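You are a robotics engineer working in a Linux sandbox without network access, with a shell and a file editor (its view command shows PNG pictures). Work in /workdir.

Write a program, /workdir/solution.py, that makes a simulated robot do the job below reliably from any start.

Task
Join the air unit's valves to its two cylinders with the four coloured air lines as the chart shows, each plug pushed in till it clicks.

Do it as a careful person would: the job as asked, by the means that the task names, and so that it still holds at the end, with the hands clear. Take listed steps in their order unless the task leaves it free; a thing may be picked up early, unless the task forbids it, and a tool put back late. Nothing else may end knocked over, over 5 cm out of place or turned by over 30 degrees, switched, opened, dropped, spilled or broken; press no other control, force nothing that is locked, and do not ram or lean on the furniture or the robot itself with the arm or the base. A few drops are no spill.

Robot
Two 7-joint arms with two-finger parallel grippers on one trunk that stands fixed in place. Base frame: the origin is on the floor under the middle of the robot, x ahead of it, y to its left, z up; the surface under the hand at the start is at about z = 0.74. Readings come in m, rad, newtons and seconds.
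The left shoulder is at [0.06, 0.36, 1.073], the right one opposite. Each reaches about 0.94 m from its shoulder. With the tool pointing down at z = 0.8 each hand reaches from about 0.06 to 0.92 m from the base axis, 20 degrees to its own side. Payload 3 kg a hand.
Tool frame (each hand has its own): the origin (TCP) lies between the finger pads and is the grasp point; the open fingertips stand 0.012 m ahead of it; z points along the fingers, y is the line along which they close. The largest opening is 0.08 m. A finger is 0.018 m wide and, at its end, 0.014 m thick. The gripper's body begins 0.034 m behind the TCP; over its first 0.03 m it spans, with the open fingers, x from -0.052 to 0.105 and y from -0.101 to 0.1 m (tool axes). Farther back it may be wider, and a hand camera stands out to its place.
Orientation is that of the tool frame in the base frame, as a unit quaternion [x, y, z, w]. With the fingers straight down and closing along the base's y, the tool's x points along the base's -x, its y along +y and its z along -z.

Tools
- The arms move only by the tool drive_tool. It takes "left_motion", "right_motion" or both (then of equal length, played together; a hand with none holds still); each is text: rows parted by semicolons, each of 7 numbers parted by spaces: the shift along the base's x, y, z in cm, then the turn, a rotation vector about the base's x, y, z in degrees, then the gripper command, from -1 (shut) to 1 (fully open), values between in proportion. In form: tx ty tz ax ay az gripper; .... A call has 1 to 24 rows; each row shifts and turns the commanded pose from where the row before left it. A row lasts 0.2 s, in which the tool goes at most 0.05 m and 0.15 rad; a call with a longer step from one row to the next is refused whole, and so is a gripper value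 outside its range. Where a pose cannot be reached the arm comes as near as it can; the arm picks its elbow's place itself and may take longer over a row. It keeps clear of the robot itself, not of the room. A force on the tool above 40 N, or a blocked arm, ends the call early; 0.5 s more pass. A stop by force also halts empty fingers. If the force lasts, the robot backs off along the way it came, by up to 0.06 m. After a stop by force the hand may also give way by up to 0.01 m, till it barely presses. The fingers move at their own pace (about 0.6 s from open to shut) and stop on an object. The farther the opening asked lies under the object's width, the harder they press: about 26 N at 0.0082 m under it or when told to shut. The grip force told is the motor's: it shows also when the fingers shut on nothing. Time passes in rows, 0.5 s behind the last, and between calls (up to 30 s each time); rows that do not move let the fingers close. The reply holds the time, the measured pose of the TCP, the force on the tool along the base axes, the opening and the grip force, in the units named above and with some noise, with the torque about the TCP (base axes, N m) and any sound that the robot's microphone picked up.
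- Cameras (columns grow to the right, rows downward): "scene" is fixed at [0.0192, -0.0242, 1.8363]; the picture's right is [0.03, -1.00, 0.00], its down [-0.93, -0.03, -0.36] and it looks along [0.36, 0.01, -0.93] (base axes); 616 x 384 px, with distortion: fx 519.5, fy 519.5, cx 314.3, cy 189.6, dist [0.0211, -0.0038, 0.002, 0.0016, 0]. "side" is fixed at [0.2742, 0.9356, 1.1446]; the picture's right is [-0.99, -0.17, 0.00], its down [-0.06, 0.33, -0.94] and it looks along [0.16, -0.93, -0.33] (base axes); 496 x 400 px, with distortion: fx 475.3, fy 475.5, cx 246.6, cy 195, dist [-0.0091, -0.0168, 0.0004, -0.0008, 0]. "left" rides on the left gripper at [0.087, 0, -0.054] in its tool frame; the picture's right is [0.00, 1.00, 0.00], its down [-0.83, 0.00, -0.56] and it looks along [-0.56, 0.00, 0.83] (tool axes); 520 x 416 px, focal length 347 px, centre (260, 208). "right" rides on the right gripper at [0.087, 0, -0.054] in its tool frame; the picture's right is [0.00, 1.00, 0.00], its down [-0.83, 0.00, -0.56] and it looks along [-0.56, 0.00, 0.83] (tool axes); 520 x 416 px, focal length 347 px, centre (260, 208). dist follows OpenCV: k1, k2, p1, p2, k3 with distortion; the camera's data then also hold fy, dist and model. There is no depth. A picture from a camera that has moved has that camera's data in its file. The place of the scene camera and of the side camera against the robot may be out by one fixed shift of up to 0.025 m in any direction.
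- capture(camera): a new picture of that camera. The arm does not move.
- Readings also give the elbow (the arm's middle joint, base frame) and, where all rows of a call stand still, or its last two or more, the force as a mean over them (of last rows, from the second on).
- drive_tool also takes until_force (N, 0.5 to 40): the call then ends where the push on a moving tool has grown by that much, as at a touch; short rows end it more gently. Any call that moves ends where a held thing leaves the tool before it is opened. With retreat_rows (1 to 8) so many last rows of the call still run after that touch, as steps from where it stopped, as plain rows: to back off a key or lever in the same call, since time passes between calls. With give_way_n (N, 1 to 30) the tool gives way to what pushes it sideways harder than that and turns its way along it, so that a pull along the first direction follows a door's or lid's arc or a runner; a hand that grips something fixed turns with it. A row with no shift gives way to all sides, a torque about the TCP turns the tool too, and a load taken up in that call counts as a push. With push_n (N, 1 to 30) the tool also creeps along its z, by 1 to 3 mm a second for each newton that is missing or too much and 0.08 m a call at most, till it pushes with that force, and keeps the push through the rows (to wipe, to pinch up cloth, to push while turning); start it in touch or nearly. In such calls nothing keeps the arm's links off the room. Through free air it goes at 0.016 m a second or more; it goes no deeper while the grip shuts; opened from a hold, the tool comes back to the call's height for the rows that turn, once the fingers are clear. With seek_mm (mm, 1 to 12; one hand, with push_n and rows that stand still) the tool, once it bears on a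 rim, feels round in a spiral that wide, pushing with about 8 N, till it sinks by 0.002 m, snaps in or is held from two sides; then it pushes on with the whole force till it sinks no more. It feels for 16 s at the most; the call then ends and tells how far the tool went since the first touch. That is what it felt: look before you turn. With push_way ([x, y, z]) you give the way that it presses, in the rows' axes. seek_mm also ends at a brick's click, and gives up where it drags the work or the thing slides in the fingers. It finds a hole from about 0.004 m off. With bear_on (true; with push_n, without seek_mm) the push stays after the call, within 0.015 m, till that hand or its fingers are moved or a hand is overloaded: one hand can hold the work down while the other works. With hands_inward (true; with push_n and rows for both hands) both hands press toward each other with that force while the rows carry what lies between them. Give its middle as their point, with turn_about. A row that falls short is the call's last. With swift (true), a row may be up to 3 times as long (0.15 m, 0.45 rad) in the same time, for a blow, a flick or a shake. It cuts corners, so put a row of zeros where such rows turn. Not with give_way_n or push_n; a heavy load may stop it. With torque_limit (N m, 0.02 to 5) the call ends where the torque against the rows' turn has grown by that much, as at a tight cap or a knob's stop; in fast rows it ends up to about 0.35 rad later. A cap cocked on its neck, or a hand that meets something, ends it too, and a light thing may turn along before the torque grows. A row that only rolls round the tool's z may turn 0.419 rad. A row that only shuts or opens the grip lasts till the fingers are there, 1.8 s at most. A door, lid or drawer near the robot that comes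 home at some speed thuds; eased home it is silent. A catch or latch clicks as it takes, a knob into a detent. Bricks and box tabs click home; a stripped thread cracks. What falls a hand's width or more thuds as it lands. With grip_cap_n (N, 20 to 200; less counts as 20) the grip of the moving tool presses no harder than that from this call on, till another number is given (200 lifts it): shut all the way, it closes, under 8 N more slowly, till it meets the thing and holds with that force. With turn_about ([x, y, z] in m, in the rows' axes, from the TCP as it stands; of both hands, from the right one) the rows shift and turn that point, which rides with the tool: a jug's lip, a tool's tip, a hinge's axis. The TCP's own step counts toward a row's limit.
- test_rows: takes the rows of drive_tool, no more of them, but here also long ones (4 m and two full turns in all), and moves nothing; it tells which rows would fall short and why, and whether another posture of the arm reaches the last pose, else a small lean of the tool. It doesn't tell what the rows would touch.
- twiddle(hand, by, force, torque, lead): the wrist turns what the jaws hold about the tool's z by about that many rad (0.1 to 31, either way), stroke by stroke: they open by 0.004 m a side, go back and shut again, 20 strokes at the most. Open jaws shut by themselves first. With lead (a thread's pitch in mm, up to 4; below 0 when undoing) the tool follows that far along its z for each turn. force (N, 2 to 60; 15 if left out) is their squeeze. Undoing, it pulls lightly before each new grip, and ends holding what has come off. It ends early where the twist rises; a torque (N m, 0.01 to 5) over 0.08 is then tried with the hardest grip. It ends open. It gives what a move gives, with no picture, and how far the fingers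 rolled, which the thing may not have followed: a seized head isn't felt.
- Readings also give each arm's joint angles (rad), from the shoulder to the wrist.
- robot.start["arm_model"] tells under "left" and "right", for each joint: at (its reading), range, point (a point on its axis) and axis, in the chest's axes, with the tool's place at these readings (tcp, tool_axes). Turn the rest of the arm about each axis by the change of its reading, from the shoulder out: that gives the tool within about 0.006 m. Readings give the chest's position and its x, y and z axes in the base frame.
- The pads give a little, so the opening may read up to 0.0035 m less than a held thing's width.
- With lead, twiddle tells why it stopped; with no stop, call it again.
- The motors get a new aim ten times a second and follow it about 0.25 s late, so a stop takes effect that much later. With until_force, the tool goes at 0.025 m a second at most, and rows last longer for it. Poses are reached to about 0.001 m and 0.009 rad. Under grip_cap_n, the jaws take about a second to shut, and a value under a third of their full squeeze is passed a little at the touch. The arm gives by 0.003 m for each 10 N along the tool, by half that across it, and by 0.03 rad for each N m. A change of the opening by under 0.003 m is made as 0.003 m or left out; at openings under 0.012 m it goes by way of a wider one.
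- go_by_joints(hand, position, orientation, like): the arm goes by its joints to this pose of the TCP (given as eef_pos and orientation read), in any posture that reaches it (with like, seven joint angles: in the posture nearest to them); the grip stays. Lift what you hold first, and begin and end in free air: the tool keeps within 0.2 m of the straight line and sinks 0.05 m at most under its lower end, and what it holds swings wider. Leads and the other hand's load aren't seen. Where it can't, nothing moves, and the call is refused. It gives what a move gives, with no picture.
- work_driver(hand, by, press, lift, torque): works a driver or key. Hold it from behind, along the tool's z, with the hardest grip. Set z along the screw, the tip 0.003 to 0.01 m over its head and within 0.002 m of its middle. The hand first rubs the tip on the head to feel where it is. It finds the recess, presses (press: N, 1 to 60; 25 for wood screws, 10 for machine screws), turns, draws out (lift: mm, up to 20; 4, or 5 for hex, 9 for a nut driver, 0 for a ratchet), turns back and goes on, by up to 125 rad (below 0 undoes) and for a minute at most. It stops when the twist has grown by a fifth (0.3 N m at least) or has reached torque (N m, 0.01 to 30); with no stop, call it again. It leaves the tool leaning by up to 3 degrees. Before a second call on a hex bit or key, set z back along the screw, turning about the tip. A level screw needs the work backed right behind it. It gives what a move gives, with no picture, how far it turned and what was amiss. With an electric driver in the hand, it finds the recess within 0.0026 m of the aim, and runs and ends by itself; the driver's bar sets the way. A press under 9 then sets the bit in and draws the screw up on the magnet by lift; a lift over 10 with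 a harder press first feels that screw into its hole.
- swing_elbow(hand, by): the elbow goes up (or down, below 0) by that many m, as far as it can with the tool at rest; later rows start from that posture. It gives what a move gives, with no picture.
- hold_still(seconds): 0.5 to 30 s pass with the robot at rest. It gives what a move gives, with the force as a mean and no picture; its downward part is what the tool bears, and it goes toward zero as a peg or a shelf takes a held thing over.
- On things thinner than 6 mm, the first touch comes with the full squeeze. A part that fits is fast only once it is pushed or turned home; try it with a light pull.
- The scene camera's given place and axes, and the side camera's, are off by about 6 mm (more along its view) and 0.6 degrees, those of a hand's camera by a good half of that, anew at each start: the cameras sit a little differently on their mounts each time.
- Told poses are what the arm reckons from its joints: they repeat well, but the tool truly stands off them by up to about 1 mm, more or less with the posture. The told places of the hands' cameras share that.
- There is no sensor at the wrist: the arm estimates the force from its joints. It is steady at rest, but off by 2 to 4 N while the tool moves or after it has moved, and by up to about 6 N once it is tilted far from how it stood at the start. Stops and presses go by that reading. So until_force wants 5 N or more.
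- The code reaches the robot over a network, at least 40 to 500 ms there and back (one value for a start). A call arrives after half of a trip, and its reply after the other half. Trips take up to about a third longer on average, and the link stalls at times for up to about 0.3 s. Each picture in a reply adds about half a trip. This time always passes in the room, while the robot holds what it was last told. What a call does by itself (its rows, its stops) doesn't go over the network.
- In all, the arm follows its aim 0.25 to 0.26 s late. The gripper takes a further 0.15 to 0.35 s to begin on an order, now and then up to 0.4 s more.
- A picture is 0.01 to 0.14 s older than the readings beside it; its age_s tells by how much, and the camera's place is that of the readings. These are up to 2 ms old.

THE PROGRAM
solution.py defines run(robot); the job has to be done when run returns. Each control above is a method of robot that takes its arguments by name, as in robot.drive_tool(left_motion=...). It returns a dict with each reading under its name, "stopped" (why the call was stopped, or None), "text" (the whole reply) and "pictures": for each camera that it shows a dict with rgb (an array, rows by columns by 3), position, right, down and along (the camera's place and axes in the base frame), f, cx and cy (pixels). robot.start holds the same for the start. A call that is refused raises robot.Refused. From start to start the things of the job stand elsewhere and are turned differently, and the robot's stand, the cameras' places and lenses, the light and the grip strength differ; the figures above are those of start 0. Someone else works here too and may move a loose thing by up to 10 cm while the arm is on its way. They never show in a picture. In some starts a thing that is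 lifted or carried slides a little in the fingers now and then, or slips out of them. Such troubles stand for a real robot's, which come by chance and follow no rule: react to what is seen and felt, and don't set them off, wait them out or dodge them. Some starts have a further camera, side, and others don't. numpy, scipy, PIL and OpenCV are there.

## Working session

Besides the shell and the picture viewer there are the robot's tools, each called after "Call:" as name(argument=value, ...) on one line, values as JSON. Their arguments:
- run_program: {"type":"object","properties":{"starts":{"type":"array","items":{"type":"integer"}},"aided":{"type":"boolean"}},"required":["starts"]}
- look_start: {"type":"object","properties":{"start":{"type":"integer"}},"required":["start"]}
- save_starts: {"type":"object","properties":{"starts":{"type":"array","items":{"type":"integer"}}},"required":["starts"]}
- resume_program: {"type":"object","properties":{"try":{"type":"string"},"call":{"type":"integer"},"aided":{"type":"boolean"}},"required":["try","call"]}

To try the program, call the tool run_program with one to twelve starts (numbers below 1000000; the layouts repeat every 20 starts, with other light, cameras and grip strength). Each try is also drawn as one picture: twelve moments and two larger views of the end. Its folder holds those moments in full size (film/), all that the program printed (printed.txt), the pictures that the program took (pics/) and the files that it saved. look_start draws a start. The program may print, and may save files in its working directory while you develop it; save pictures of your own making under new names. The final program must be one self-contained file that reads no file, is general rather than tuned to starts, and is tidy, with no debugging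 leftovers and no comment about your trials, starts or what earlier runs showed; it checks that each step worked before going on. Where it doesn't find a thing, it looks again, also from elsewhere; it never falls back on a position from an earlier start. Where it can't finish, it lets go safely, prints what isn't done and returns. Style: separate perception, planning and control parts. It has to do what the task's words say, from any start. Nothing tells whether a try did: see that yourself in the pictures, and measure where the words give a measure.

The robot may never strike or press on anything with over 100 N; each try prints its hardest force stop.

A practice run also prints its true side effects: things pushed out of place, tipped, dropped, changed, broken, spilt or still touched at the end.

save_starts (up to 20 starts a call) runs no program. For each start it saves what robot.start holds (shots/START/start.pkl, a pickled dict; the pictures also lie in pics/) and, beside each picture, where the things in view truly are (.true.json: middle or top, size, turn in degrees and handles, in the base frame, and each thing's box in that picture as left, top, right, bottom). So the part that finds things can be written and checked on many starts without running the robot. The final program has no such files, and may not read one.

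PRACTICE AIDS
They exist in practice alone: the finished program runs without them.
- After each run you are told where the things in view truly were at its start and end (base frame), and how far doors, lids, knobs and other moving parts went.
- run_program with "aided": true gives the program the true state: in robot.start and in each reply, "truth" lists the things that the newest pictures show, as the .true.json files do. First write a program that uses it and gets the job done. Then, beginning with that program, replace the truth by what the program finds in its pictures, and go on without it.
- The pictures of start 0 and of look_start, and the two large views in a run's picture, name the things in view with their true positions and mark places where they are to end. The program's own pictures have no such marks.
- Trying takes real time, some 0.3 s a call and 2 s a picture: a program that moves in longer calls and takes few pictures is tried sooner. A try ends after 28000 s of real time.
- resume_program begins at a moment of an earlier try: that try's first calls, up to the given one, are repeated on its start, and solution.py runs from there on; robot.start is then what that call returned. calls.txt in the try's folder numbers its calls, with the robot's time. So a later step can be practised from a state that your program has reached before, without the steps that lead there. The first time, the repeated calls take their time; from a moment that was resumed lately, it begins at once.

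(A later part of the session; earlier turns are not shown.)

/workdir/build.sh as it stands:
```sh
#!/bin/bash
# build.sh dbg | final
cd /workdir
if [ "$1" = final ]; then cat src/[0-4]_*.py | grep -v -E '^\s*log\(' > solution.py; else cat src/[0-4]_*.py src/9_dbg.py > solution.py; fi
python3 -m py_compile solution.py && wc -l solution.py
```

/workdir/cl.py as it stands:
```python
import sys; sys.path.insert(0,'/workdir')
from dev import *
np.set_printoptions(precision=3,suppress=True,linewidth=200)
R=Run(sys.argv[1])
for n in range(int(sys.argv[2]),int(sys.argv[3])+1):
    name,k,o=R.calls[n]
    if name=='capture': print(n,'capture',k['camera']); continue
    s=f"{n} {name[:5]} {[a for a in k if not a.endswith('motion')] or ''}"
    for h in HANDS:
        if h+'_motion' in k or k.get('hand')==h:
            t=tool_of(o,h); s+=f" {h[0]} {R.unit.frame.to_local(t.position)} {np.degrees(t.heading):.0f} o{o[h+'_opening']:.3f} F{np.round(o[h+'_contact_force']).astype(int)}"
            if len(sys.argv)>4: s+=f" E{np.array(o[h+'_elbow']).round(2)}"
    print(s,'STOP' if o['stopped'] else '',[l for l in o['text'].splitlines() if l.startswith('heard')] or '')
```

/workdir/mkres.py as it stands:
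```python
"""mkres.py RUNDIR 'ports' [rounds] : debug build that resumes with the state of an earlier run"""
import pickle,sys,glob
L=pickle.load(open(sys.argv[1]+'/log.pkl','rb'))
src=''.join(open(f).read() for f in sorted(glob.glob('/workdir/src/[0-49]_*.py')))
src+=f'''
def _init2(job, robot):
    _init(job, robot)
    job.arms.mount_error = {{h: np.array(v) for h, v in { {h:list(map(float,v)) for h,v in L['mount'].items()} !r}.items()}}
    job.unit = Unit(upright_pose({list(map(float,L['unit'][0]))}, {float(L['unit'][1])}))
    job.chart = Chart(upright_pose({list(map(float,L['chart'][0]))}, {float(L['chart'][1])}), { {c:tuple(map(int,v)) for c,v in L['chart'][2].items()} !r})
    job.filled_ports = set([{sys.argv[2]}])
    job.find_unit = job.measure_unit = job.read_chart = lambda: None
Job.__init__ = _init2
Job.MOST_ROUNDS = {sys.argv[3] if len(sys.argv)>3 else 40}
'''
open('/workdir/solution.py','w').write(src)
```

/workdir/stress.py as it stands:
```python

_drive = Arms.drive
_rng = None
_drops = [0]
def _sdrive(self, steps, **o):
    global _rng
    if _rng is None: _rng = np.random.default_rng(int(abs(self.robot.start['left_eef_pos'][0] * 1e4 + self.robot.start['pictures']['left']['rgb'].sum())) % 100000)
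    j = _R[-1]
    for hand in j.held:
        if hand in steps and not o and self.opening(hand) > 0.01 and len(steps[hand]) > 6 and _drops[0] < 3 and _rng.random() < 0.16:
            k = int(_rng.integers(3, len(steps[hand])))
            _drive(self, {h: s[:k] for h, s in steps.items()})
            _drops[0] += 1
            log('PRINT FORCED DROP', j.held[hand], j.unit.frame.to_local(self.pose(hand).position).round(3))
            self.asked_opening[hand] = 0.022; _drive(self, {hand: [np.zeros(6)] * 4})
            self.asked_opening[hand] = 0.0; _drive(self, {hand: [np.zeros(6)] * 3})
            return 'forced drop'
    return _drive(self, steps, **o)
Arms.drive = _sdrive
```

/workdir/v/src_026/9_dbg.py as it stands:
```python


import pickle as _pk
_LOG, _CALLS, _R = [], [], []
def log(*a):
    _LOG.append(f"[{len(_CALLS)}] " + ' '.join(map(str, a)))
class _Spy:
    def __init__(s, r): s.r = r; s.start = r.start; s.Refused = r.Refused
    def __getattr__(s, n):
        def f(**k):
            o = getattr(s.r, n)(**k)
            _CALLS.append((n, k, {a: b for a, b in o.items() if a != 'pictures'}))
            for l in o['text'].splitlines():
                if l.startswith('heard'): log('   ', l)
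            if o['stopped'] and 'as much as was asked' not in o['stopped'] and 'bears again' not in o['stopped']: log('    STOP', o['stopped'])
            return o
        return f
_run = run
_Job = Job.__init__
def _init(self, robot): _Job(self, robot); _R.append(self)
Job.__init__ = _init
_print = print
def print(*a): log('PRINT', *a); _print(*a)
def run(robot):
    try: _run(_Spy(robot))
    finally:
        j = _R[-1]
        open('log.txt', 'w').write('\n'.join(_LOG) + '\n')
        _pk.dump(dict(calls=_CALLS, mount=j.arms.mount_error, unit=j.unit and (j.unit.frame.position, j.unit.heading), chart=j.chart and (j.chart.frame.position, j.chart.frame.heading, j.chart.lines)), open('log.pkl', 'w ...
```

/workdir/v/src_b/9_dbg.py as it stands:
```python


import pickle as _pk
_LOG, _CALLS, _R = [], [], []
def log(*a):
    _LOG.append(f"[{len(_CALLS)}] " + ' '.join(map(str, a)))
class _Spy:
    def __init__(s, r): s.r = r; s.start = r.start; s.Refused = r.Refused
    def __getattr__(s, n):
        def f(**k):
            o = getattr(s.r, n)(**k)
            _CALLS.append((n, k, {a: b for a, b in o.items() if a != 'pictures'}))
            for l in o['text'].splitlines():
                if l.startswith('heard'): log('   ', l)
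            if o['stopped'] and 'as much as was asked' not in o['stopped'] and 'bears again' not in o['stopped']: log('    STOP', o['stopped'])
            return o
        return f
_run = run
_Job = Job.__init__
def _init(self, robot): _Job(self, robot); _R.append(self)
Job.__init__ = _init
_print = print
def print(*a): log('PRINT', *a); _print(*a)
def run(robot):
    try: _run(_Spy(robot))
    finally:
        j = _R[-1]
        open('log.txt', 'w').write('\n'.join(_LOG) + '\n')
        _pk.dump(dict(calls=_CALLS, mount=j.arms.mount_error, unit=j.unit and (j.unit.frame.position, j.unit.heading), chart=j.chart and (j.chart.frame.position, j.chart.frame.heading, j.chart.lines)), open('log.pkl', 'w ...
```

Call:
resume_program(try="044_start431", call=412, aided=true)

```text
start 431: the program ran to its end; ended at 1053 s after 78 calls; force stops 0; side effects: none; picture: runs/046_start431/film.png
truly, at the start (base frame, m): blue air line middle [0.588, -0.282, 0.743]; blue tube plug middle [0.665, -0.222, 0.747], turned -65.0 degrees; blue tube plug middle [0.683, -0.262, 0.747], turned -65.0 degrees; red air line middle [0.542, 0.417, 0.743]; red tube plug middle [0.624, 0.471, 0.747], turned -70.0 degrees; red tube plug middle [0.639, 0.429, 0.747], turned -69.0 degrees; yellow air line middle [0.463, 0.372, 0.744]; yellow tube plug middle [0.561, 0.375, 0.747], turned -101.0 degrees; yellow tube plug middle [0.551, 0.329, 0.747], turned -103.0 degrees; green air line middle [0.55, -0.382, 0.743]; green tube plug middle [0.648, -0.38, 0.747], turned -102.0 degrees; green tube plug middle [0.639, -0.423, 0.747], turned -102.0 degrees; air line chart middle [0.804, 0.013, 0.875], turned -87.0 degrees
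truly, at the end (base frame, m): blue air line middle [0.441, 0.13, 0.76]; blue tube plug middle [0.532, 0.168, 0.782], turned -90.0 degrees; blue tube plug middle [0.532, 0.097, 0.782], turned -90.0 degrees; red air line middle [0.454, 0.149, 0.763]; red tube plug middle [0.531, 0.236, 0.782], turned -86.0 degrees; red tube plug middle [0.531, 0.059, 0.782], turned 103.0 degrees; yellow air line middle [0.449, -0.065, 0.762]; yellow tube plug middle [0.531, 0.021, 0.782], turned -91.0 degrees; yellow tube plug middle [0.531, -0.156, 0.782], turned -91.0 degrees; green air line middle [0.444, -0.051, 0.775]; green tube plug middle [0.531, -0.088, 0.782], turned 96.0 degrees; green tube plug middle [0.531, -0.017, 0.782], turned 90.0 degrees
All four lines are joined as the chart shows.
```

```bash
cd /workdir; ls runs | tail -3; grep -v gap runs/046_start431/log.txt | cut -c1-200; grep gap runs/046_start431/log.txt | tail -8; git status 2>/dev/null | head -2; grep -n "def parking" -A4 src/2_plan.py
```

```text
044_start434
045_start432
046_start431
[4] ends {'red': [(-0.156, -0.003, 0)], 'yellow': [(0.089, 0.325, -4), (0.098, 0.291, 1)]}
[4] moves [('red', 'left', False, 3, 0.9), ('red', 'right', False, 3, 1.1), ('yellow', 'left', False, 4, 8.7), ('yellow', 'left', False, 4, 9.2)]
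[6] grasp red moved [0.9 3.9] pitch -20 skew 0 lean 6 open 0.026 cost 0.0 clear 0.0502 room inf cover 0.0
[9] down False [ 0.5 -0.1 -0.2]
[12] held (array([0.1, 0. , 0.4]), -1.0)
[14] touch [-5.1  0.4 -0. ] 0 True
[15]     heard: snap
[15] pushed 22 [ 0.5  0.5 -0.2] 1
[26] ends {'yellow': [(0.09, 0.325, -5), (0.099, 0.291, 2)]}
[26] moves [('yellow', 'left', False, 4, 5.6), ('yellow', 'left', False, 4, 6.0), ('yellow', 'left', False, 4, 6.5), ('yellow', 'left', False, 7, 10.1)]
[28] grasp yellow moved [1.3 1.8] pitch 0 skew -36 lean 6 open 0.037 cost 1.19 clear 0.0107 room 0.005 cover 0.0
[31] down False [ 0.1  0.7 -0.9]
[39] held (array([-2.6,  0. , -3.7]), -4.5)
[41] touch [-20.8  -0.3  -0.3] 0 True
[42]     heard: snap
[42] pushed 22 [-8.5  1.2  4. ] 1
[54] ends {'yellow': [(-0.061, -0.195, -52)]}
[54] moves [('yellow', 'right', False, 7, 3.0), ('yellow', 'left', False, 7, 3.4), ('yellow', 'right', False, None, 11.9), ('yellow', 'left', False, None, 12.3)]
[56] grasp yellow moved [-1.   0.5] pitch 0 skew 36 lean 17 open 0.042 cost 2.0 clear 0.004 room inf cover 0.0
[59] down False [-0.1 -0.1 -0.1]
[62] held (array([0.3, 0. , 1.1]), -0.5)
[64] touch [-7.1  0.9 -0.4] 0 True
[65]     heard: snap
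[65] pushed 22 [-1.2  0.9 -0.6] 1
[78] PRINT All four lines are joined as the chart shows.
[76] gap 0 [0.4]
[76] gap 1 [0.6]
[76] gap 2 [0.6]
[76] gap 3 [0.9]
[76] gap 4 [0.5]
[76] gap 5 [0.7]
[76] gap 6 [0.8]
[76] gap 7 [0.5]
105:    def parking(self, hand, work=None):
106-        """Where a hand waits: farther out if the other one reaches over to work at that pose."""
107-        reach = SIDES[hand] * self.unit.frame.to_local(work.position)[1] if work else 0.0
108-        return self.spot(-0.12, max(0.52, reach + 0.31) * SIDES[hand], HANG_HEIGHT, lean=0.0)
109-
```

```bash
cd /workdir; python3 mkres.py runs/044_start425 0,1,2,3 1
```

```text
(no output)
```

Call:
resume_program(try="044_start425", call=157, aided=true)

```text
start 425: the program ran to its end; ended at 478 s after 30 calls; force stops 0; side effects: none; picture: runs/047_start425/film.png
truly, at the start (base frame, m): blue air line middle [0.509, -0.15, 0.746]; blue tube plug middle [0.605, -0.125, 0.747], turned -93.0 degrees; blue tube plug middle [0.603, -0.169, 0.747], turned -93.0 degrees; red air line middle [0.415, 0.501, 0.743]; red tube plug middle [0.496, 0.555, 0.747], turned -69.0 degrees; red tube plug middle [0.512, 0.514, 0.747], turned -69.0 degrees; yellow air line middle [0.312, 0.431, 0.743]; yellow tube plug middle [0.409, 0.442, 0.747], turned -96.0 degrees; yellow tube plug middle [0.404, 0.398, 0.747], turned -96.0 degrees; green air line middle [0.501, -0.325, 0.743]; green tube plug middle [0.579, -0.266, 0.747], turned -66.0 degrees; green tube plug middle [0.597, -0.307, 0.747], turned -66.0 degrees; air line chart middle [0.742, 0.121, 0.875], turned -93.0 degrees; levelling foot middle [0.858, -0.321, 0.775], turned -87.0 degrees
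truly, at the end (base frame, m): blue air line middle [0.341, 0.176, 0.762]; blue tube plug middle [0.432, 0.218, 0.782], turned -90.0 degrees; blue tube plug middle [0.432, 0.147, 0.782], turned -90.0 degrees; red air line middle [0.347, 0.197, 0.766]; red tube plug middle [0.432, 0.286, 0.782], turned -90.0 degrees; red tube plug middle [0.432, 0.109, 0.782], turned -90.0 degrees; yellow air line middle [0.312, 0.431, 0.743]; yellow tube plug middle [0.409, 0.442, 0.747], turned -96.0 degrees; yellow tube plug middle [0.404, 0.398, 0.747], turned -96.0 degrees; green air line middle [0.31, 0.017, 0.752]; green tube plug middle [0.431, 0.033, 0.782], turned -90.0 degrees; green tube plug middle [0.329, -0.094, 0.747], turned -142.0 degrees
Not done: the yellow plug is not in 2A; the green plug is not in LIFT OUT; the yellow plug is not in LIFT IN
```

```bash
cd /workdir; grep -v gap runs/047_start425/log.txt | cut -c1-200; python3 cl.py 047_start425 4 16 E | cut -c1-220
```

```text
[4] ends {'yellow': [(-0.044, 0.307, -7), (-0.039, 0.351, -7)], 'green': [(-0.091, -0.342, -81), (-0.041, -0.346, -92)]}
[4] moves [('green', 'left', False, 5, 4.3), ('green', 'left', False, 5, 4.8), ('green', 'left', False, 6, 4.9), ('green', 'left', False, 5, 5.3)]
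[7] grasp green moved [-1.8 -0.7] pitch 0 skew 0 lean 6 open 0.026 cost 0.0 clear 0.0359 room 0.0121 cover 0.0
[10] down False [-0.5 -0.4  0.5]
[17] held (array([0. , 0. , 0.5]), -2.0)
[19] touch [-5.9 -0.1 -0.6] 0 True
[20]     heard: snap
[20] pushed 22 [ 0.1  0.  -1. ] 1
[30] PRINT Not done: the yellow plug is not in 2A; the green plug is not in LIFT OUT; the yellow plug is not in LIFT IN
4 capture right
5 drive  r [-0.119 -0.654  0.37 ] -0 o0.080 F[0 1 0] E[-0.14 -0.57  1.21]  
6 drive  l [-0.042 -0.344  0.105] -92 o0.040 F[0 1 0] E[0.18 0.12 1.26]  
7 capture left
8 drive  l [-0.042 -0.346  0.04 ] -88 o0.026 F[0 0 0] E[0.18 0.1  1.22]  
9 drive ['until_force'] l [-0.043 -0.344  0.019] -88 o0.026 F[0 1 0] E[0.19 0.09 1.21]  
10 drive ['until_force'] l [-0.043 -0.345  0.016] -88 o0.026 F[-1 -1  1] E[0.19 0.09 1.21]  
11 drive  l [-0.042 -0.345  0.015] -88 o0.013 F[0 0 1] E[0.19 0.09 1.21]  
12 drive  l [-0.043 -0.345  0.295] -0 o0.013 F[-1 -1  0] E[0.11 0.14 1.31]  
13 drive  l [-0.042 -0.345  0.345] 0 o0.013 F[ 0 -1 -1] E[0.11 0.15 1.31]  
14 drive  l [-0.075 -0.183  0.37 ] 0 o0.013 F[-2 -2  0] E[0.1  0.31 1.39]  
15 drive  l [-0.14  -0.057  0.095] 0 o0.013 F[-1 -2  0] E[0.1  0.24 1.37]  
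16 drive  l [-0.055 -0.057  0.075] -0 o0.013 F[-2 -1  0] E[0.11 0.18 1.34]  
```

```bash
cd /workdir; cp -r src v/src_047; ./build.sh dbg && cat stress.py >> solution.py; awk 'length>120' src/[0-4]*.py | grep -v "log(" | head; cat rep.py | head -30
```

```text
1660 solution.py
"""rep.py RUN: short report per start."""
import sys,glob,re,json,pickle,numpy as np
for d in sorted(glob.glob('runs/%03d_*'%int(sys.argv[1])),key=lambda d:int(d.split('start')[1])):
    L=open(d+'/log.txt').read().splitlines(); s=int(d.split('start')[1])
    c=lambda k:sum(k in l for l in L)
    gaps=[float(x) for l in L if '] gap' in l for x in re.findall(r'-?\d+\.\d*',l)]
    print(f"== {s} (layout {s%20}) grasps {c('] grasp')} snaps {c('heard: snap')} push30 {c('pushed 30')} surveys {c('] ends')}/{c('] moves')} gaps {min(gaps,default=0)}..{max(gaps,default=0)} unseen {sum(l.endswith('[]') and '] gap' in l for l in L)}")
    for l in L:
        if 'PRINT' in l or 'STOP' in l or ('heard' in l and 'snap' not in l): print('   ',l[:170])
```

Call:
run_program(starts=[440,441,442,443,444,445,446,447,448,449,451,452], aided=true)

```text
start 440: the program ran to its end; ended at 604 s after 284 calls; force stops 0; side effects: none; picture: runs/048_start440/film.png
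truly, at the start (base frame, m): blue air line middle [0.473, -0.372, 0.743]; blue tube plug middle [0.556, -0.321, 0.747], turned -71.0 degrees; blue tube plug middle [0.57, -0.362, 0.747], turned -71.0 degrees; red air line middle [0.525, 0.463, 0.743]; red tube plug middle [0.617, 0.428, 0.747], turned -124.0 degrees; red tube plug middle [0.592, 0.392, 0.747], turned -124.0 degrees; yellow air line middle [0.363, 0.3, 0.743]; yellow tube plug middle [0.453, 0.338, 0.747], turned -80.0 degrees; yellow tube plug middle [0.461, 0.295, 0.747], turned -80.0 degrees; green air line middle [0.295, -0.468, 0.743]; green tube plug middle [0.381, -0.423, 0.747], turned -75.0 degrees; green tube plug middle [0.392, -0.465, 0.747], turned -75.0 degrees; air line chart middle [0.668, -0.044, 0.875], turned -100.0 degrees
truly, at the end (base frame, m): blue air line middle [0.341, 0.087, 0.76]; blue tube plug middle [0.432, 0.118, 0.782], turned -90.0 degrees; blue tube plug middle [0.431, 0.047, 0.782], turned -90.0 degrees; red air line middle [0.347, 0.098, 0.767]; red tube plug middle [0.432, 0.186, 0.782], turned -90.0 degrees; red tube plug middle [0.431, 0.009, 0.782], turned -90.0 degrees; yellow air line middle [0.347, -0.117, 0.765]; yellow tube plug middle [0.431, -0.029, 0.782], turned -90.0 degrees; yellow tube plug middle [0.431, -0.206, 0.782], turned -90.0 degrees; green air line middle [0.34, -0.101, 0.761]; green tube plug middle [0.431, -0.067, 0.782], turned -90.0 degrees; green tube plug middle [0.431, -0.138, 0.782], turned -90.0 degrees
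Setback: the right hand ended 0.007 m short (forced drop)
Setback: the left hand ended 0.044 m short (forced drop)
Setback: the right hand ended 0.078 m short (forced drop)
All four lines are joined as the chart shows.

start 441: the program ran to its end; ended at 470 s after 214 calls; force stops 0; side effects: none; picture: runs/048_start441/film.png
truly, at the start (base frame, m): blue air line middle [0.526, -0.3, 0.743]; blue tube plug middle [0.624, -0.323, 0.747], turned -125.0 degrees; blue tube plug middle [0.599, -0.359, 0.747], turned -125.0 degrees; red air line middle [0.564, 0.349, 0.743]; red tube plug middle [0.658, 0.375, 0.747], turned -88.0 degrees; red tube plug middle [0.66, 0.331, 0.747], turned -88.0 degrees; yellow air line middle [0.38, 0.331, 0.743]; yellow tube plug middle [0.477, 0.34, 0.747], turned -98.0 degrees; yellow tube plug middle [0.471, 0.296, 0.747], turned -98.0 degrees; green air line middle [0.322, -0.455, 0.743]; green tube plug middle [0.403, -0.401, 0.747], turned -69.0 degrees; green tube plug middle [0.419, -0.442, 0.747], turned -69.0 degrees; air line chart middle [0.768, 0.031, 0.875], turned -102.0 degrees
truly, at the end (base frame, m): blue air line middle [0.392, 0.071, 0.761]; blue tube plug middle [0.481, 0.118, 0.782], turned -90.0 degrees; blue tube plug middle [0.481, 0.047, 0.782], turned -90.0 degrees; red air line middle [0.397, 0.097, 0.767]; red tube plug middle [0.481, 0.186, 0.782], turned -90.0 degrees; red tube plug middle [0.481, 0.009, 0.782], turned -90.0 degrees; yellow air line middle [0.397, -0.117, 0.766]; yellow tube plug middle [0.481, -0.029, 0.782], turned -90.0 degrees; yellow tube plug middle [0.481, -0.206, 0.782], turned -90.0 degrees; green air line middle [0.39, -0.101, 0.761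]; green tube plug middle [0.481, -0.067, 0.782], turned -90.0 degrees; green tube plug middle [0.481, -0.138, 0.782], turned -90.0 degrees
All four lines are joined as the chart shows.

start 442: the program ran to its end; ended at 845 s after 357 calls; force stops 0; side effects: none; picture: runs/048_start442/film.png
truly, at the start (base frame, m): blue air line middle [0.273, -0.245, 0.743]; blue tube plug middle [0.364, -0.28, 0.747], turned -124.0 degrees; blue tube plug middle [0.34, -0.316, 0.747], turned -124.0 degrees; red air line middle [0.471, 0.348, 0.743]; red tube plug middle [0.569, 0.346, 0.747], turned -104.0 degrees; red tube plug middle [0.558, 0.303, 0.747], turned -104.0 degrees; yellow air line middle [0.375, 0.26, 0.743]; yellow tube plug middle [0.469, 0.234, 0.747], turned -118.0 degrees; yellow tube plug middle [0.449, 0.195, 0.747], turned -118.0 degrees; green air line middle [0.294, -0.447, 0.743]; green tube plug middle [0.384, -0.484, 0.747], turned -126.0 degrees; green tube plug middle [0.358, -0.52, 0.747], turned -126.0 degrees; air line chart middle [0.741, -0.07, 0.875], turned -81.0 degrees
truly, at the end (base frame, m): blue air line middle [0.34, -0.02, 0.761]; blue tube plug middle [0.431, 0.018, 0.782], turned -90.0 degrees; blue tube plug middle [0.431, -0.053, 0.782], turned -90.0 degrees; red air line middle [0.349, -0.003, 0.762]; red tube plug middle [0.431, 0.086, 0.782], turned -89.0 degrees; red tube plug middle [0.431, -0.091, 0.782], turned -90.0 degrees; yellow air line middle [0.347, -0.217, 0.765]; yellow tube plug middle [0.431, -0.129, 0.782], turned -90.0 degrees; yellow tube plug middle [0.431, -0.306, 0.781], turned -91.0 degrees; green air line middle [0.34, -0.205, 0.761]; green tube plug middle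 [0.431, -0.167, 0.782], turned -90.0 degrees; green tube plug middle [0.431, -0.238, 0.782], turned -90.0 degrees
Setback: the left hand ended 0.101 m short (forced drop)
Setback: the right hand ended 0.008 m short (forced drop)
Setback: the right hand ended 0.186 m short (forced drop)
Setback: the right hand ended 0.088 m short (no stop was told)
All four lines are joined as the chart shows.

start 443: the program ran to its end; ended at 985 s after 419 calls; force stops 0; side effects: none; picture: runs/048_start443/film.png
truly, at the start (base frame, m): blue air line middle [0.602, -0.263, 0.743]; blue tube plug middle [0.692, -0.227, 0.747], turned -82.0 degrees; blue tube plug middle [0.699, -0.271, 0.747], turned -82.0 degrees; red air line middle [0.598, 0.38, 0.743]; red tube plug middle [0.676, 0.439, 0.747], turned -66.0 degrees; red tube plug middle [0.694, 0.399, 0.747], turned -66.0 degrees; yellow air line middle [0.376, 0.24, 0.743]; yellow tube plug middle [0.467, 0.278, 0.747], turned -81.0 degrees; yellow tube plug middle [0.474, 0.234, 0.747], turned -81.0 degrees; green air line middle [0.443, -0.371, 0.743]; green tube plug middle [0.533, -0.334, 0.747], turned -81.0 degrees; green tube plug middle [0.54, -0.378, 0.747], turned -81.0 degrees
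truly, at the end (base frame, m): blue air line middle [0.441, 0.14, 0.761]; blue tube plug middle [0.531, 0.168, 0.782], turned -90.0 degrees; blue tube plug middle [0.531, 0.097, 0.782], turned -90.0 degrees; red air line middle [0.448, 0.145, 0.765]; red tube plug middle [0.531, 0.236, 0.782], turned -90.0 degrees; red tube plug middle [0.531, 0.059, 0.782], turned -90.0 degrees; yellow air line middle [0.448, -0.066, 0.766]; yellow tube plug middle [0.531, 0.021, 0.782], turned -90.0 degrees; yellow tube plug middle [0.531, -0.156, 0.782], turned -90.0 degrees; green air line middle [0.441, -0.054, 0.761]; green tube plug middle [0.531, -0.017, 0.782], turned -90.0 degrees; green tube plug middle [0.531, -0.088, 0.782], turned -90.0 degrees
Setback: the right hand ended 0.007 m short (forced drop)
Setback: the right hand ended 0.019 m short (forced drop)
Setback: the left hand ended 0.400 m short (forced drop)
All four lines are joined as the chart shows.

start 444: the program ran to its end; ended at 957 s after 366 calls; force stops 0; side effects: none; picture: runs/048_start444/film.png
truly, at the start (base frame, m): blue air line middle [0.579, -0.239, 0.743]; blue tube plug middle [0.679, -0.234, 0.747], turned -112.0 degrees; blue tube plug middle [0.663, -0.274, 0.747], turned -111.0 degrees; red air line middle [0.608, 0.32, 0.743]; red tube plug middle [0.689, 0.361, 0.747], turned -62.0 degrees; red tube plug middle [0.71, 0.322, 0.747], turned -62.0 degrees; yellow air line middle [0.409, 0.393, 0.743]; yellow tube plug middle [0.501, 0.362, 0.747], turned -122.0 degrees; yellow tube plug middle [0.478, 0.324, 0.747], turned -122.0 degrees; green air line middle [0.44, -0.383, 0.743]; green tube plug middle [0.527, -0.34, 0.747], turned -77.0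 degrees; green tube plug middle [0.537, -0.383, 0.747], turned -77.0 degrees
truly, at the end (base frame, m): blue air line middle [0.443, 0.115, 0.761]; blue tube plug middle [0.531, 0.168, 0.782], turned -90.0 degrees; blue tube plug middle [0.531, 0.097, 0.781], turned -90.0 degrees; red air line middle [0.45, 0.153, 0.761]; red tube plug middle [0.531, 0.236, 0.782], turned -90.0 degrees; red tube plug middle [0.531, 0.059, 0.782], turned -90.0 degrees; yellow air line middle [0.448, -0.067, 0.765]; yellow tube plug middle [0.531, 0.021, 0.782], turned -90.0 degrees; yellow tube plug middle [0.531, -0.156, 0.782], turned -90.0 degrees; green air line middle [0.44, -0.052, 0.761]; green tube plug middle [0.531, -0.017, 0.782], turned -90.0 degrees; green tube plug middle [0.531, -0.088, 0.782], turned -90.0 degrees
Setback: the left hand ended 0.356 m short (forced drop)
Setback: the left hand ended 0.030 m short (forced drop)
Setback: the right hand ended 0.502 m short (forced drop)
Setback: the right hand ended 0.092 m short (stopped in row 10 (right hand): the held thing left the tool; the commanded pose is now the measured one)
All four lines are joined as the chart shows.

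start 445: the program ran to its end; ended at 742 s after 313 calls; force stops 0; side effects: none; picture: runs/048_start445/film.png
truly, at the start (base frame, m): blue air line middle [0.509, -0.15, 0.746]; blue tube plug middle [0.605, -0.125, 0.747], turned -93.0 degrees; blue tube plug middle [0.603, -0.169, 0.747], turned -93.0 degrees; red air line middle [0.415, 0.501, 0.743]; red tube plug middle [0.496, 0.555, 0.747], turned -69.0 degrees; red tube plug middle [0.512, 0.514, 0.747], turned -69.0 degrees; yellow air line middle [0.312, 0.431, 0.743]; yellow tube plug middle [0.409, 0.442, 0.747], turned -96.0 degrees; yellow tube plug middle [0.404, 0.398, 0.747], turned -96.0 degrees; green air line middle [0.501, -0.325, 0.743]; green tube plug middle [0.579, -0.266, 0.747], turned -66.0 degrees; green tube plug middle [0.597, -0.307, 0.747], turned -66.0 degrees; air line chart middle [0.742, 0.121, 0.875], turned -93.0 degrees; levelling foot middle [0.858, -0.321, 0.775], turned -87.0 degrees; tied tube coil middle [0.85, 0.51, 0.751], turned -160.0 degrees; levelling foot middle [0.861, -0.381, 0.775], turned -87.0 degrees
truly, at the end (base frame, m): blue air line middle [0.341, 0.185, 0.762]; blue tube plug middle [0.432, 0.147, 0.782], turned 90.0 degrees; blue tube plug middle [0.432, 0.218, 0.782], turned 90.0 degrees; red air line middle [0.347, 0.197, 0.767]; red tube plug middle [0.432, 0.286, 0.782], turned -90.0 degrees; red tube plug middle [0.432, 0.109, 0.782], turned -90.0 degrees; yellow air line middle [0.348, -0.018, 0.765]; yellow tube plug middle [0.431, 0.071, 0.782], turned -90.0 degrees; yellow tube plug middle [0.431, -0.106, 0.782], turned -90.0 degrees; green air line middle [0.341, -0.006, 0.76]; green tube plug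 middle [0.432, 0.033, 0.782], turned -90.0 degrees; green tube plug middle [0.431, -0.038, 0.782], turned -90.0 degrees
Setback: the right hand ended 0.059 m short (forced drop)
Setback: the right hand ended 0.507 m short (forced drop)
Setback: the right hand ended 0.010 m short (forced drop)
Setback: the blue plug has slid between the fingers
All four lines are joined as the chart shows.

start 446: the program ran to its end; ended at 840 s after 349 calls; force stops 0; side effects: none; picture: runs/048_start446/film.png
truly, at the start (base frame, m): blue air line middle [0.454, -0.204, 0.743]; blue tube plug middle [0.548, -0.229, 0.747], turned -118.0 degrees; blue tube plug middle [0.528, -0.268, 0.747], turned -118.0 degrees; red air line middle [0.515, 0.421, 0.743]; red tube plug middle [0.578, 0.495, 0.747], turned -53.0 degrees; red tube plug middle [0.605, 0.46, 0.747], turned -53.0 degrees; yellow air line middle [0.665, 0.351, 0.743]; yellow tube plug middle [0.763, 0.35, 0.747], turned -103.0 degrees; yellow tube plug middle [0.753, 0.307, 0.747], turned -103.0 degrees; green air line middle [0.622, -0.291, 0.743]; green tube plug middle [0.716, -0.267, 0.747], turned -89.0 degrees; green tube plug middle [0.717, -0.31, 0.747], turned -89.0 degrees; air line chart middle [0.876, -0.005, 0.875], turned -98.0 degrees
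truly, at the end (base frame, m): blue air line middle [0.491, 0.129, 0.761]; blue tube plug middle [0.582, 0.168, 0.782], turned -89.0 degrees; blue tube plug middle [0.581, 0.097, 0.782], turned -90.0 degrees; red air line middle [0.497, 0.147, 0.766]; red tube plug middle [0.582, 0.236, 0.782], turned -90.0 degrees; red tube plug middle [0.581, 0.059, 0.781], turned -90.0 degrees; yellow air line middle [0.498, -0.068, 0.765]; yellow tube plug middle [0.582, 0.021, 0.782], turned -90.0 degrees; yellow tube plug middle [0.581, -0.156, 0.782], turned -90.0 degrees; green air line middle [0.49, -0.051, 0.76]; green tube plug middle [0.581, -0.017, 0.782], turned -90.0 degrees; green tube plug middle [0.581, -0.088, 0.782], turned -90.0 degrees
Setback: the right hand ended 0.297 m short (forced drop)
Setback: the blue plug has slid between the fingers
Setback: the left hand ended 0.072 m short (forced drop)
Setback: the left hand ended 0.159 m short (forced drop)
Setback: the left hand ended 0.131 m short (stopped in row 9 (left hand): the held thing left the tool; the commanded pose is now the measured one)
All four lines are joined as the chart shows.

start 447: the program ran to its end; ended at 702 s after 322 calls; force stops 0; side effects: none; picture: runs/048_start447/film.png
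truly, at the start (base frame, m): blue air line middle [0.485, -0.19, 0.743]; blue tube plug middle [0.58, -0.21, 0.747], turned -115.0 degrees; blue tube plug middle [0.562, -0.25, 0.747], turned -115.0 degrees; red air line middle [0.628, 0.495, 0.743]; red tube plug middle [0.726, 0.498, 0.747], turned -102.0 degrees; red tube plug middle [0.717, 0.454, 0.747], turned -102.0 degrees; yellow air line middle [0.611, 0.367, 0.743]; yellow tube plug middle [0.693, 0.403, 0.747], turned -64.0 degrees; yellow tube plug middle [0.712, 0.364, 0.747], turned -64.0 degrees; green air line middle [0.632, -0.362, 0.743]; green tube plug middle [0.696, -0.288, 0.747], turned -54.0 degrees; green tube plug middle [0.722, -0.324, 0.747], turned -54.0 degrees; air line chart middle [0.828, 0.115, 0.875], turned -90.0 degrees
truly, at the end (base frame, m): blue air line middle [0.49, 0.179, 0.762]; blue tube plug middle [0.582, 0.218, 0.782], turned -90.0 degrees; blue tube plug middle [0.582, 0.147, 0.782], turned -90.0 degrees; red air line middle [0.499, 0.198, 0.761]; red tube plug middle [0.582, 0.286, 0.782], turned -90.0 degrees; red tube plug middle [0.582, 0.109, 0.782], turned -90.0 degrees; yellow air line middle [0.498, -0.025, 0.768]; yellow tube plug middle [0.581, -0.106, 0.782], turned 90.0 degrees; yellow tube plug middle [0.582, 0.071, 0.782], turned 90.0 degrees; green air line middle [0.49, 0.0, 0.761]; green tube plug middle [0.581, 0.033, 0.782], turned -90.0 degrees; green tube plug middle [0.581, -0.038, 0.782], turned -90.0 degrees
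Setback: the right hand ended 0.040 m short (forced drop)
Setback: the left hand ended 0.005 m short (forced drop)
Setback: the left hand ended 0.114 m short (forced drop)
All four lines are joined as the chart shows.

start 448: the program ran to its end; ended at 703 s after 281 calls; force stops 0; side effects: none; picture: runs/048_start448/film.png
truly, at the start (base frame, m): blue air line middle [0.314, -0.205, 0.743]; blue tube plug middle [0.41, -0.222, 0.747], turned -113.0 degrees; blue tube plug middle [0.392, -0.262, 0.747], turned -113.0 degrees; red air line middle [0.498, 0.465, 0.743]; red tube plug middle [0.595, 0.479, 0.747], turned -95.0 degrees; red tube plug middle [0.591, 0.435, 0.747], turned -95.0 degrees; yellow air line middle [0.554, 0.358, 0.743]; yellow tube plug middle [0.652, 0.361, 0.747], turned -101.0 degrees; yellow tube plug middle [0.644, 0.318, 0.747], turned -101.0 degrees; green air line middle [0.406, -0.357, 0.743]; green tube plug middle [0.503, -0.369, 0.747], turned -110.0 degrees; green tube plug middle [0.487, -0.411, 0.747], turned -110.0 degrees; air line chart middle [0.771, -0.076, 0.875], turned -89.0 degrees; levelling foot middle [0.908, -0.371, 0.775], turned -87.0 degrees; levelling foot middle [0.911, -0.431, 0.775], turned -87.0 degrees; spare mount bin middle [0.94, -0.4, 0.775], turned -88.0 degrees
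truly, at the end (base frame, m): blue air line middle [0.391, 0.131, 0.761]; blue tube plug middle [0.482, 0.168, 0.782], turned -90.0 degrees; blue tube plug middle [0.482, 0.097, 0.782], turned -90.0 degrees; red air line middle [0.398, 0.148, 0.765]; red tube plug middle [0.481, 0.236, 0.782], turned -90.0 degrees; red tube plug middle [0.482, 0.059, 0.782], turned -90.0 degrees; yellow air line middle [0.397, -0.066, 0.766]; yellow tube plug middle [0.481, 0.021, 0.782], turned -90.0 degrees; yellow tube plug middle [0.481, -0.156, 0.782], turned -90.0 degrees; green air line middle [0.391, -0.049, 0.761]; green tube plug middle [0.481, -0.017, 0.782], turned -90.0 degrees; green tube plug middle [0.481, -0.088, 0.782], turned -90.0 degrees
Setback: the right hand ended 0.028 m short (forced drop)
Setback: the left hand ended 0.024 m short (forced drop)
Setback: the left hand ended 0.039 m short (forced drop)
All four lines are joined as the chart shows.

start 449: the program ran to its end; ended at 855 s after 352 calls; force stops 0; side effects: none; picture: runs/048_start449/film.png
truly, at the start (base frame, m): blue air line middle [0.507, -0.405, 0.743]; blue tube plug middle [0.593, -0.376, 0.747], turned -71.0 degrees; blue tube plug middle [0.607, -0.417, 0.747], turned -71.0 degrees; red air line middle [0.569, 0.289, 0.743]; red tube plug middle [0.655, 0.327, 0.747], turned -80.0 degrees; red tube plug middle [0.663, 0.283, 0.747], turned -80.0 degrees; yellow air line middle [0.406, 0.298, 0.743]; yellow tube plug middle [0.504, 0.29, 0.747], turned -108.0 degrees; yellow tube plug middle [0.49, 0.248, 0.747], turned -108.0 degrees; green air line middle [0.379, -0.485, 0.743]; green tube plug middle [0.466, -0.439, 0.747], turned -76.0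 degrees; green tube plug middle [0.477, -0.482, 0.747], turned -76.0 degrees; air line chart middle [0.714, -0.094, 0.875], turned -96.0 degrees; tied tube coil middle [0.9, 0.36, 0.751], turned -160.0 degrees
truly, at the end (base frame, m): blue air line middle [0.393, 0.047, 0.76]; blue tube plug middle [0.481, 0.068, 0.782], turned -90.0 degrees; blue tube plug middle [0.481, -0.003, 0.782], turned -90.0 degrees; red air line middle [0.399, 0.05, 0.764]; red tube plug middle [0.481, 0.136, 0.782], turned -90.0 degrees; red tube plug middle [0.481, -0.041, 0.782], turned -90.0 degrees; yellow air line middle [0.399, -0.167, 0.761]; yellow tube plug middle [0.481, -0.079, 0.782], turned -90.0 degrees; yellow tube plug middle [0.481, -0.256, 0.782], turned -90.0 degrees; green air line middle [0.39, -0.154, 0.761]; green tube plug middle [0.481, -0.117, 0.782], turned -90.0 degrees; green tube plug middle [0.481, -0.188, 0.782], turned -90.0 degrees
Setback: the right hand ended 0.001 m short (forced drop)
Setback: the left hand ended 0.028 m short (forced drop)
Setback: the left hand ended 0.043 m short (forced drop)
All four lines are joined as the chart shows.

start 451: the program ran to its end; ended at 719 s after 303 calls; force stops 0; side effects: none; picture: runs/048_start451/film.png
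truly, at the start (base frame, m): blue air line middle [0.588, -0.281, 0.743]; blue tube plug middle [0.665, -0.222, 0.747], turned -65.0 degrees; blue tube plug middle [0.683, -0.262, 0.747], turned -65.0 degrees; red air line middle [0.542, 0.417, 0.743]; red tube plug middle [0.624, 0.471, 0.747], turned -70.0 degrees; red tube plug middle [0.639, 0.429, 0.747], turned -69.0 degrees; yellow air line middle [0.462, 0.372, 0.744]; yellow tube plug middle [0.561, 0.375, 0.747], turned -101.0 degrees; yellow tube plug middle [0.551, 0.329, 0.747], turned -103.0 degrees; green air line middle [0.55, -0.382, 0.743]; green tube plug middle [0.648, -0.38, 0.747], turned -102.0 degrees; green tube plug middle [0.639, -0.423, 0.747], turned -102.0 degrees; air line chart middle [0.804, 0.013, 0.875], turned -87.0 degrees
truly, at the end (base frame, m): blue air line middle [0.441, 0.141, 0.761]; blue tube plug middle [0.531, 0.168, 0.782], turned -90.0 degrees; blue tube plug middle [0.531, 0.097, 0.782], turned -90.0 degrees; red air line middle [0.447, 0.148, 0.766]; red tube plug middle [0.531, 0.236, 0.782], turned -90.0 degrees; red tube plug middle [0.531, 0.059, 0.782], turned -90.0 degrees; yellow air line middle [0.448, -0.066, 0.765]; yellow tube plug middle [0.531, 0.021, 0.782], turned -90.0 degrees; yellow tube plug middle [0.531, -0.156, 0.782], turned -90.0 degrees; green air line middle [0.44, -0.053, 0.76]; green tube plug middle [0.531, -0.017, 0.782], turned -90.0 degrees; green tube plug middle [0.531, -0.088, 0.782], turned -90.0 degrees
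Setback: the right hand ended 0.004 m short (forced drop)
Setback: the left hand ended 0.015 m short (forced drop)
Setback: the left hand ended 0.014 m short (forced drop)
All four lines are joined as the chart shows.

start 452: the program ran to its end; ended at 720 s after 321 calls; force stops 0; side effects: none; picture: runs/048_start452/film.png
truly, at the start (base frame, m): blue air line middle [0.301, -0.396, 0.743]; blue tube plug middle [0.391, -0.36, 0.747], turned -81.0 degrees; blue tube plug middle [0.398, -0.403, 0.747], turned -81.0 degrees; red air line middle [0.397, 0.307, 0.743]; red tube plug middle [0.473, 0.369, 0.747], turned -64.0 degrees; red tube plug middle [0.492, 0.33, 0.747], turned -64.0 degrees; yellow air line middle [0.507, 0.186, 0.747]; yellow tube plug middle [0.589, 0.231, 0.747], turned -67.0 degrees; yellow tube plug middle [0.607, 0.19, 0.747], turned -67.0 degrees; green air line middle [0.501, -0.528, 0.743]; green tube plug middle [0.564, -0.454, 0.747], turned -54.0 degrees; green tube plug middle [0.59, -0.489, 0.747], turned -54.0 degrees; air line chart middle [0.728, -0.097, 0.875], turned -84.0 degrees
truly, at the end (base frame, m): blue air line middle [0.341, 0.031, 0.761]; blue tube plug middle [0.431, 0.068, 0.782], turned -90.0 degrees; blue tube plug middle [0.431, -0.003, 0.782], turned -90.0 degrees; red air line middle [0.347, 0.047, 0.766]; red tube plug middle [0.432, 0.136, 0.782], turned -90.0 degrees; red tube plug middle [0.431, -0.041, 0.782], turned -90.0 degrees; yellow air line middle [0.351, -0.161, 0.782]; yellow tube plug middle [0.431, -0.256, 0.782], turned 90.0 degrees; yellow tube plug middle [0.431, -0.079, 0.782], turned 88.0 degrees; green air line middle [0.34, -0.152, 0.761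]; green tube plug middle [0.431, -0.117, 0.782], turned -90.0 degrees; green tube plug middle [0.431, -0.188, 0.782], turned -90.0 degrees
Setback: the left hand ended 0.312 m short (forced drop)
Setback: from close by, the yellow plug is not where it can be taken
Setback: from close by, the yellow plug is not where it can be taken
Setback: the yellow plug has slid between the fingers
All four lines are joined as the chart shows.
```

```bash
cd /workdir; grep -B4 -A1 "no stop was told" runs/048_start442/log.txt | cut -c1-220; n=$(grep "no stop was told" runs/048_start442/log.txt | head -1 | sed 's/\[\([0-9]*\)\].*/\1/'); python3 cl.py 048_start442 $((n-4)) $((n+4)) E | cut -c1-220; echo; grep -E "PRINT|ends|moves|grasp|taken|pinch|spot|held" runs/048_start452/log.txt | tail -32 | cut -c1-200; echo; grep -E "PRINT|grasp|pinch" runs/048_start443/log.txt | cut -c1-160
```

```text
[228] ends {'yellow': [(-0.139, -0.017, 75)], 'blue': [(-0.079, -0.227, -4), (-0.071, -0.202, -14)]}
[228] moves [('yellow', 'right', False, 4, 0.8), ('yellow', 'left', False, 4, 2.7), ('yellow', 'right', False, None, 9.6), ('yellow', 'left', True, None, 10.0)]
[230] grasp yellow moved [-3.1 -0.2] pitch 0 skew 0 lean 6 open 0.026 cost 0.0 clear 0.0092 room inf cover 0.0
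[233] down False [0.6 0.3 0.1]
[235] PRINT Setback: the right hand ended 0.088 m short (no stop was told)
[250] gap 0 [0.5]
231 drive  r [-0.142 -0.019  0.04 ] 75 o0.026 F[-2  0  1] E[ 0.24 -0.36  1.34]  
232 drive ['until_force'] r [-0.143 -0.019  0.02 ] 76 o0.026 F[-1  0  1] E[ 0.28 -0.39  1.32]  
233 drive ['until_force'] r [-0.142 -0.019  0.015] 75 o0.026 F[-1  0  0] E[ 0.29 -0.42  1.3 ]  
234 drive  r [-0.143 -0.019  0.015] 75 o0.013 F[-1  0  0] E[ 0.29 -0.42  1.3 ]  
235 drive  r [-0.143 -0.02   0.071] 75 o0.013 F[-1  0  0] E[ 0.23 -0.43  1.34]  
236 drive ['until_force'] r [-0.143 -0.019  0.072] 75 o0.013 F[-2  0  0] E[ 0.23 -0.42  1.35]  
237 drive ['until_force'] r [-0.142 -0.019  0.02 ] 75 o0.013 F[-2  0  2] E[ 0.29 -0.44  1.29]  
238 drive  r [-0.142 -0.019  0.02 ] 75 o0.025 F[-2  0  2] E[ 0.29 -0.44  1.29]  
239 drive ['until_force'] r [-0.143 -0.019  0.072] 75 o0.025 F[-1  2 -2] E[ 0.23 -0.44  1.34]  

[170] ends {'yellow': [(0.157, 0.249, 23)]}
[173] ends {'yellow': [(0.138, 0.29, 23), (0.157, 0.249, 23)]}
[173] moves [('yellow', 'left', False, 4, 5.3), ('yellow', 'right', False, 4, 5.3), ('yellow', 'left', False, 4, 5.7), ('yellow', 'right', False, 4, 5.8)]
[175] grasp yellow moved [ 1.9 -0.8] pitch 0 skew 24 lean 6 open 0.03 cost 0.84 clear 0.0068 room 0.0057 cover 0.002
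[184] PRINT FORCED DROP yellow [-0.08  -0.219  0.328]
[186] PRINT Setback: the left hand ended 0.312 m short (forced drop)
[198] ends {'yellow': [(-0.106, -0.256, -57), (-0.104, -0.23, -51)]}
[198] moves [('yellow', 'right', True, None, 14.9), ('yellow', 'left', True, None, 15.5), ('yellow', 'right', False, None, 20.6), ('yellow', 'left', False, None, 21.5)]
[200] not taken 1 {'yellow': 2}
[200] PRINT Setback: from close by, the yellow plug is not where it can be taken
[209] ends {'yellow': [(-0.106, -0.256, -57), (-0.104, -0.231, -51)]}
[209] moves [('yellow', 'left', True, None, 15.5), ('yellow', 'right', True, None, 14.9), ('yellow', 'right', False, None, 21.1), ('yellow', 'left', False, None, 21.4)]
[213] not taken 0 {'yellow': 2}
[213] PRINT Setback: from close by, the yellow plug is not where it can be taken
[222] ends {'yellow': [(-0.106, -0.255, -56), (-0.104, -0.23, -50)]}
[222] moves [('yellow', 'left', 2, 9.1), ('yellow', 'left', 1, 9.1), ('yellow', 'left', 2, 9.2), ('yellow', 'left', 2, 9.2)]
[227] spot yellow [-0.11  -0.183  0.002] [-0.113 -0.183  0.019]
[232] pinch yellow [-0.113 -0.183  0.023] -106 [-0.17  -0.179  0.016] -106 rest 0.052 opening 0.0022
[243] ends {'yellow': [(-0.17, -0.241, -34), (-0.12, -0.259, -67)]}
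[243] moves [('yellow', 'left', False, 7, 5.0), ('yellow', 'left', False, 7, 5.4), ('yellow', 'left', False, 4, 5.0), ('yellow', 'left', False, 7, 6.0)]
[246] grasp yellow moved [ 1.1 -0.7] pitch 0 skew 0 lean 6 open 0.026 cost 0.0 clear 0.0659 room 0.0321 cover 0.0
[256] held (array([-0.2, -0. , -0.7]), 1.5)
[271] ends {'yellow': [(-0.125, 0.031, 59)]}
[271] moves [('yellow', 'right', False, 4, 1.3), ('yellow', 'left', False, 4, 2.6), ('yellow', 'right', True, None, 10.0), ('yellow', 'left', True, None, 10.1)]
[274] grasp yellow moved [0.6 4.1] pitch 0 skew -12 lean 6 open 0.025 cost 0.86 clear 0.0097 room inf cover 0.001
[280] held (array([ 1. ,  0. , -1.5]), 19.0)
[280] PRINT Setback: the yellow plug has slid between the fingers
[296] ends {'yellow': [(-0.123, -0.004, 41)]}
[296] moves [('yellow', 'left', False, 4, 1.2), ('yellow', 'right', False, 4, 0.9), ('yellow', 'left', False, None, 10.1), ('yellow', 'right', False, None, 9.8)]
[298] grasp yellow moved [0.5 0.1] pitch 0 skew -12 lean 6 open 0.03 cost 0.21 clear 0.0202 room inf cover 0.0
[304] held (array([-0.3, -0. , -0.3]), -1.0)
[321] PRINT All four lines are joined as the chart shows.

[16] grasp green moved [ 0.2 -1.9] pitch 0 skew 0 lean 6 open 0.026 cost 0.0 clear 0.0442 room 0.0077 cover 0.0
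[22] PRINT FORCED DROP green [-0.018 -0.377  0.338]
[24] PRINT Setback: the right hand ended 0.007 m short (forced drop)
[38] grasp blue moved [-1.5 -1.6] pitch 0 skew 0 lean 6 open 0.026 cost 0.0 clear 0.0096 room 0.0077 cover 0.0
[44] PRINT FORCED DROP blue [ 0.06  -0.31   0.326]
[46] PRINT Setback: the right hand ended 0.019 m short (forced drop)
[63] grasp yellow moved [-2.2 -1.1] pitch 0 skew 0 lean 6 open 0.026 cost 0.0 clear 0.0323 room 0.0078 cover 0.0
[70] PRINT FORCED DROP yellow [-0.083  0.149  0.369]
[72] PRINT Setback: the left hand ended 0.400 m short (forced drop)
[89] grasp green moved [-1.  -0.9] pitch 0 skew 0 lean 6 open 0.026 cost 0.0 clear 0.0658 room inf cover 0.0
[117] grasp green moved [-0.9 -0.8] pitch 0 skew 0 lean 6 open 0.026 cost 0.0 clear 0.0381 room inf cover 0.0
[140] grasp blue moved [-1.5 -1.5] pitch 0 skew 0 lean 6 open 0.021 cost 0.43 clear 0.0145 room 0.0056 cover 0.0
[174] pinch blue [-0.2    0.088  0.013] -104 [-0.161  0.132  0.016] -110 rest 0.09 opening 0.0029
[187] grasp blue moved [-2.2 -0.5] pitch 0 skew 0 lean 6 open 0.026 cost 0.0 clear 0.0418 room inf cover 0.0
[219] grasp red moved [-2.  -1.1] pitch 0 skew 0 lean 6 open 0.026 cost 0.0 clear 0.0507 room 0.0081 cover 0.0
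[261] pinch red [-0.182  0.059  0.013] -108 [-0.139  0.119  0.016] -96 rest 0.118 opening 0.003
[284] grasp red moved [-1.3  0.1] pitch 0 skew 0 lean 6 open 0.026 cost 0.0 clear 0.0291 room inf cover 0.0
[324] pinch yellow [-0.181  0.099  0.013] 169 [-0.177  0.1    0.016] -101 rest 0.108 opening 0.003
[353] pinch yellow [-0.172  0.146  0.013] 15 [-0.229  0.164  0.016] 15 rest 0.08 opening 0.0032
[368] grasp yellow moved [-1.7 -0.6] pitch 0 skew 0 lean 6 open 0.026 cost 0.0 clear 0.058 room 0.015 cover 0.0
[396] grasp yellow moved [-0.4  0. ] pitch 0 skew 0 lean 6 open 0.026 cost 0.0 clear 0.0161 room inf cover 0.0
[419] PRINT All four lines are joined as the chart shows.
```

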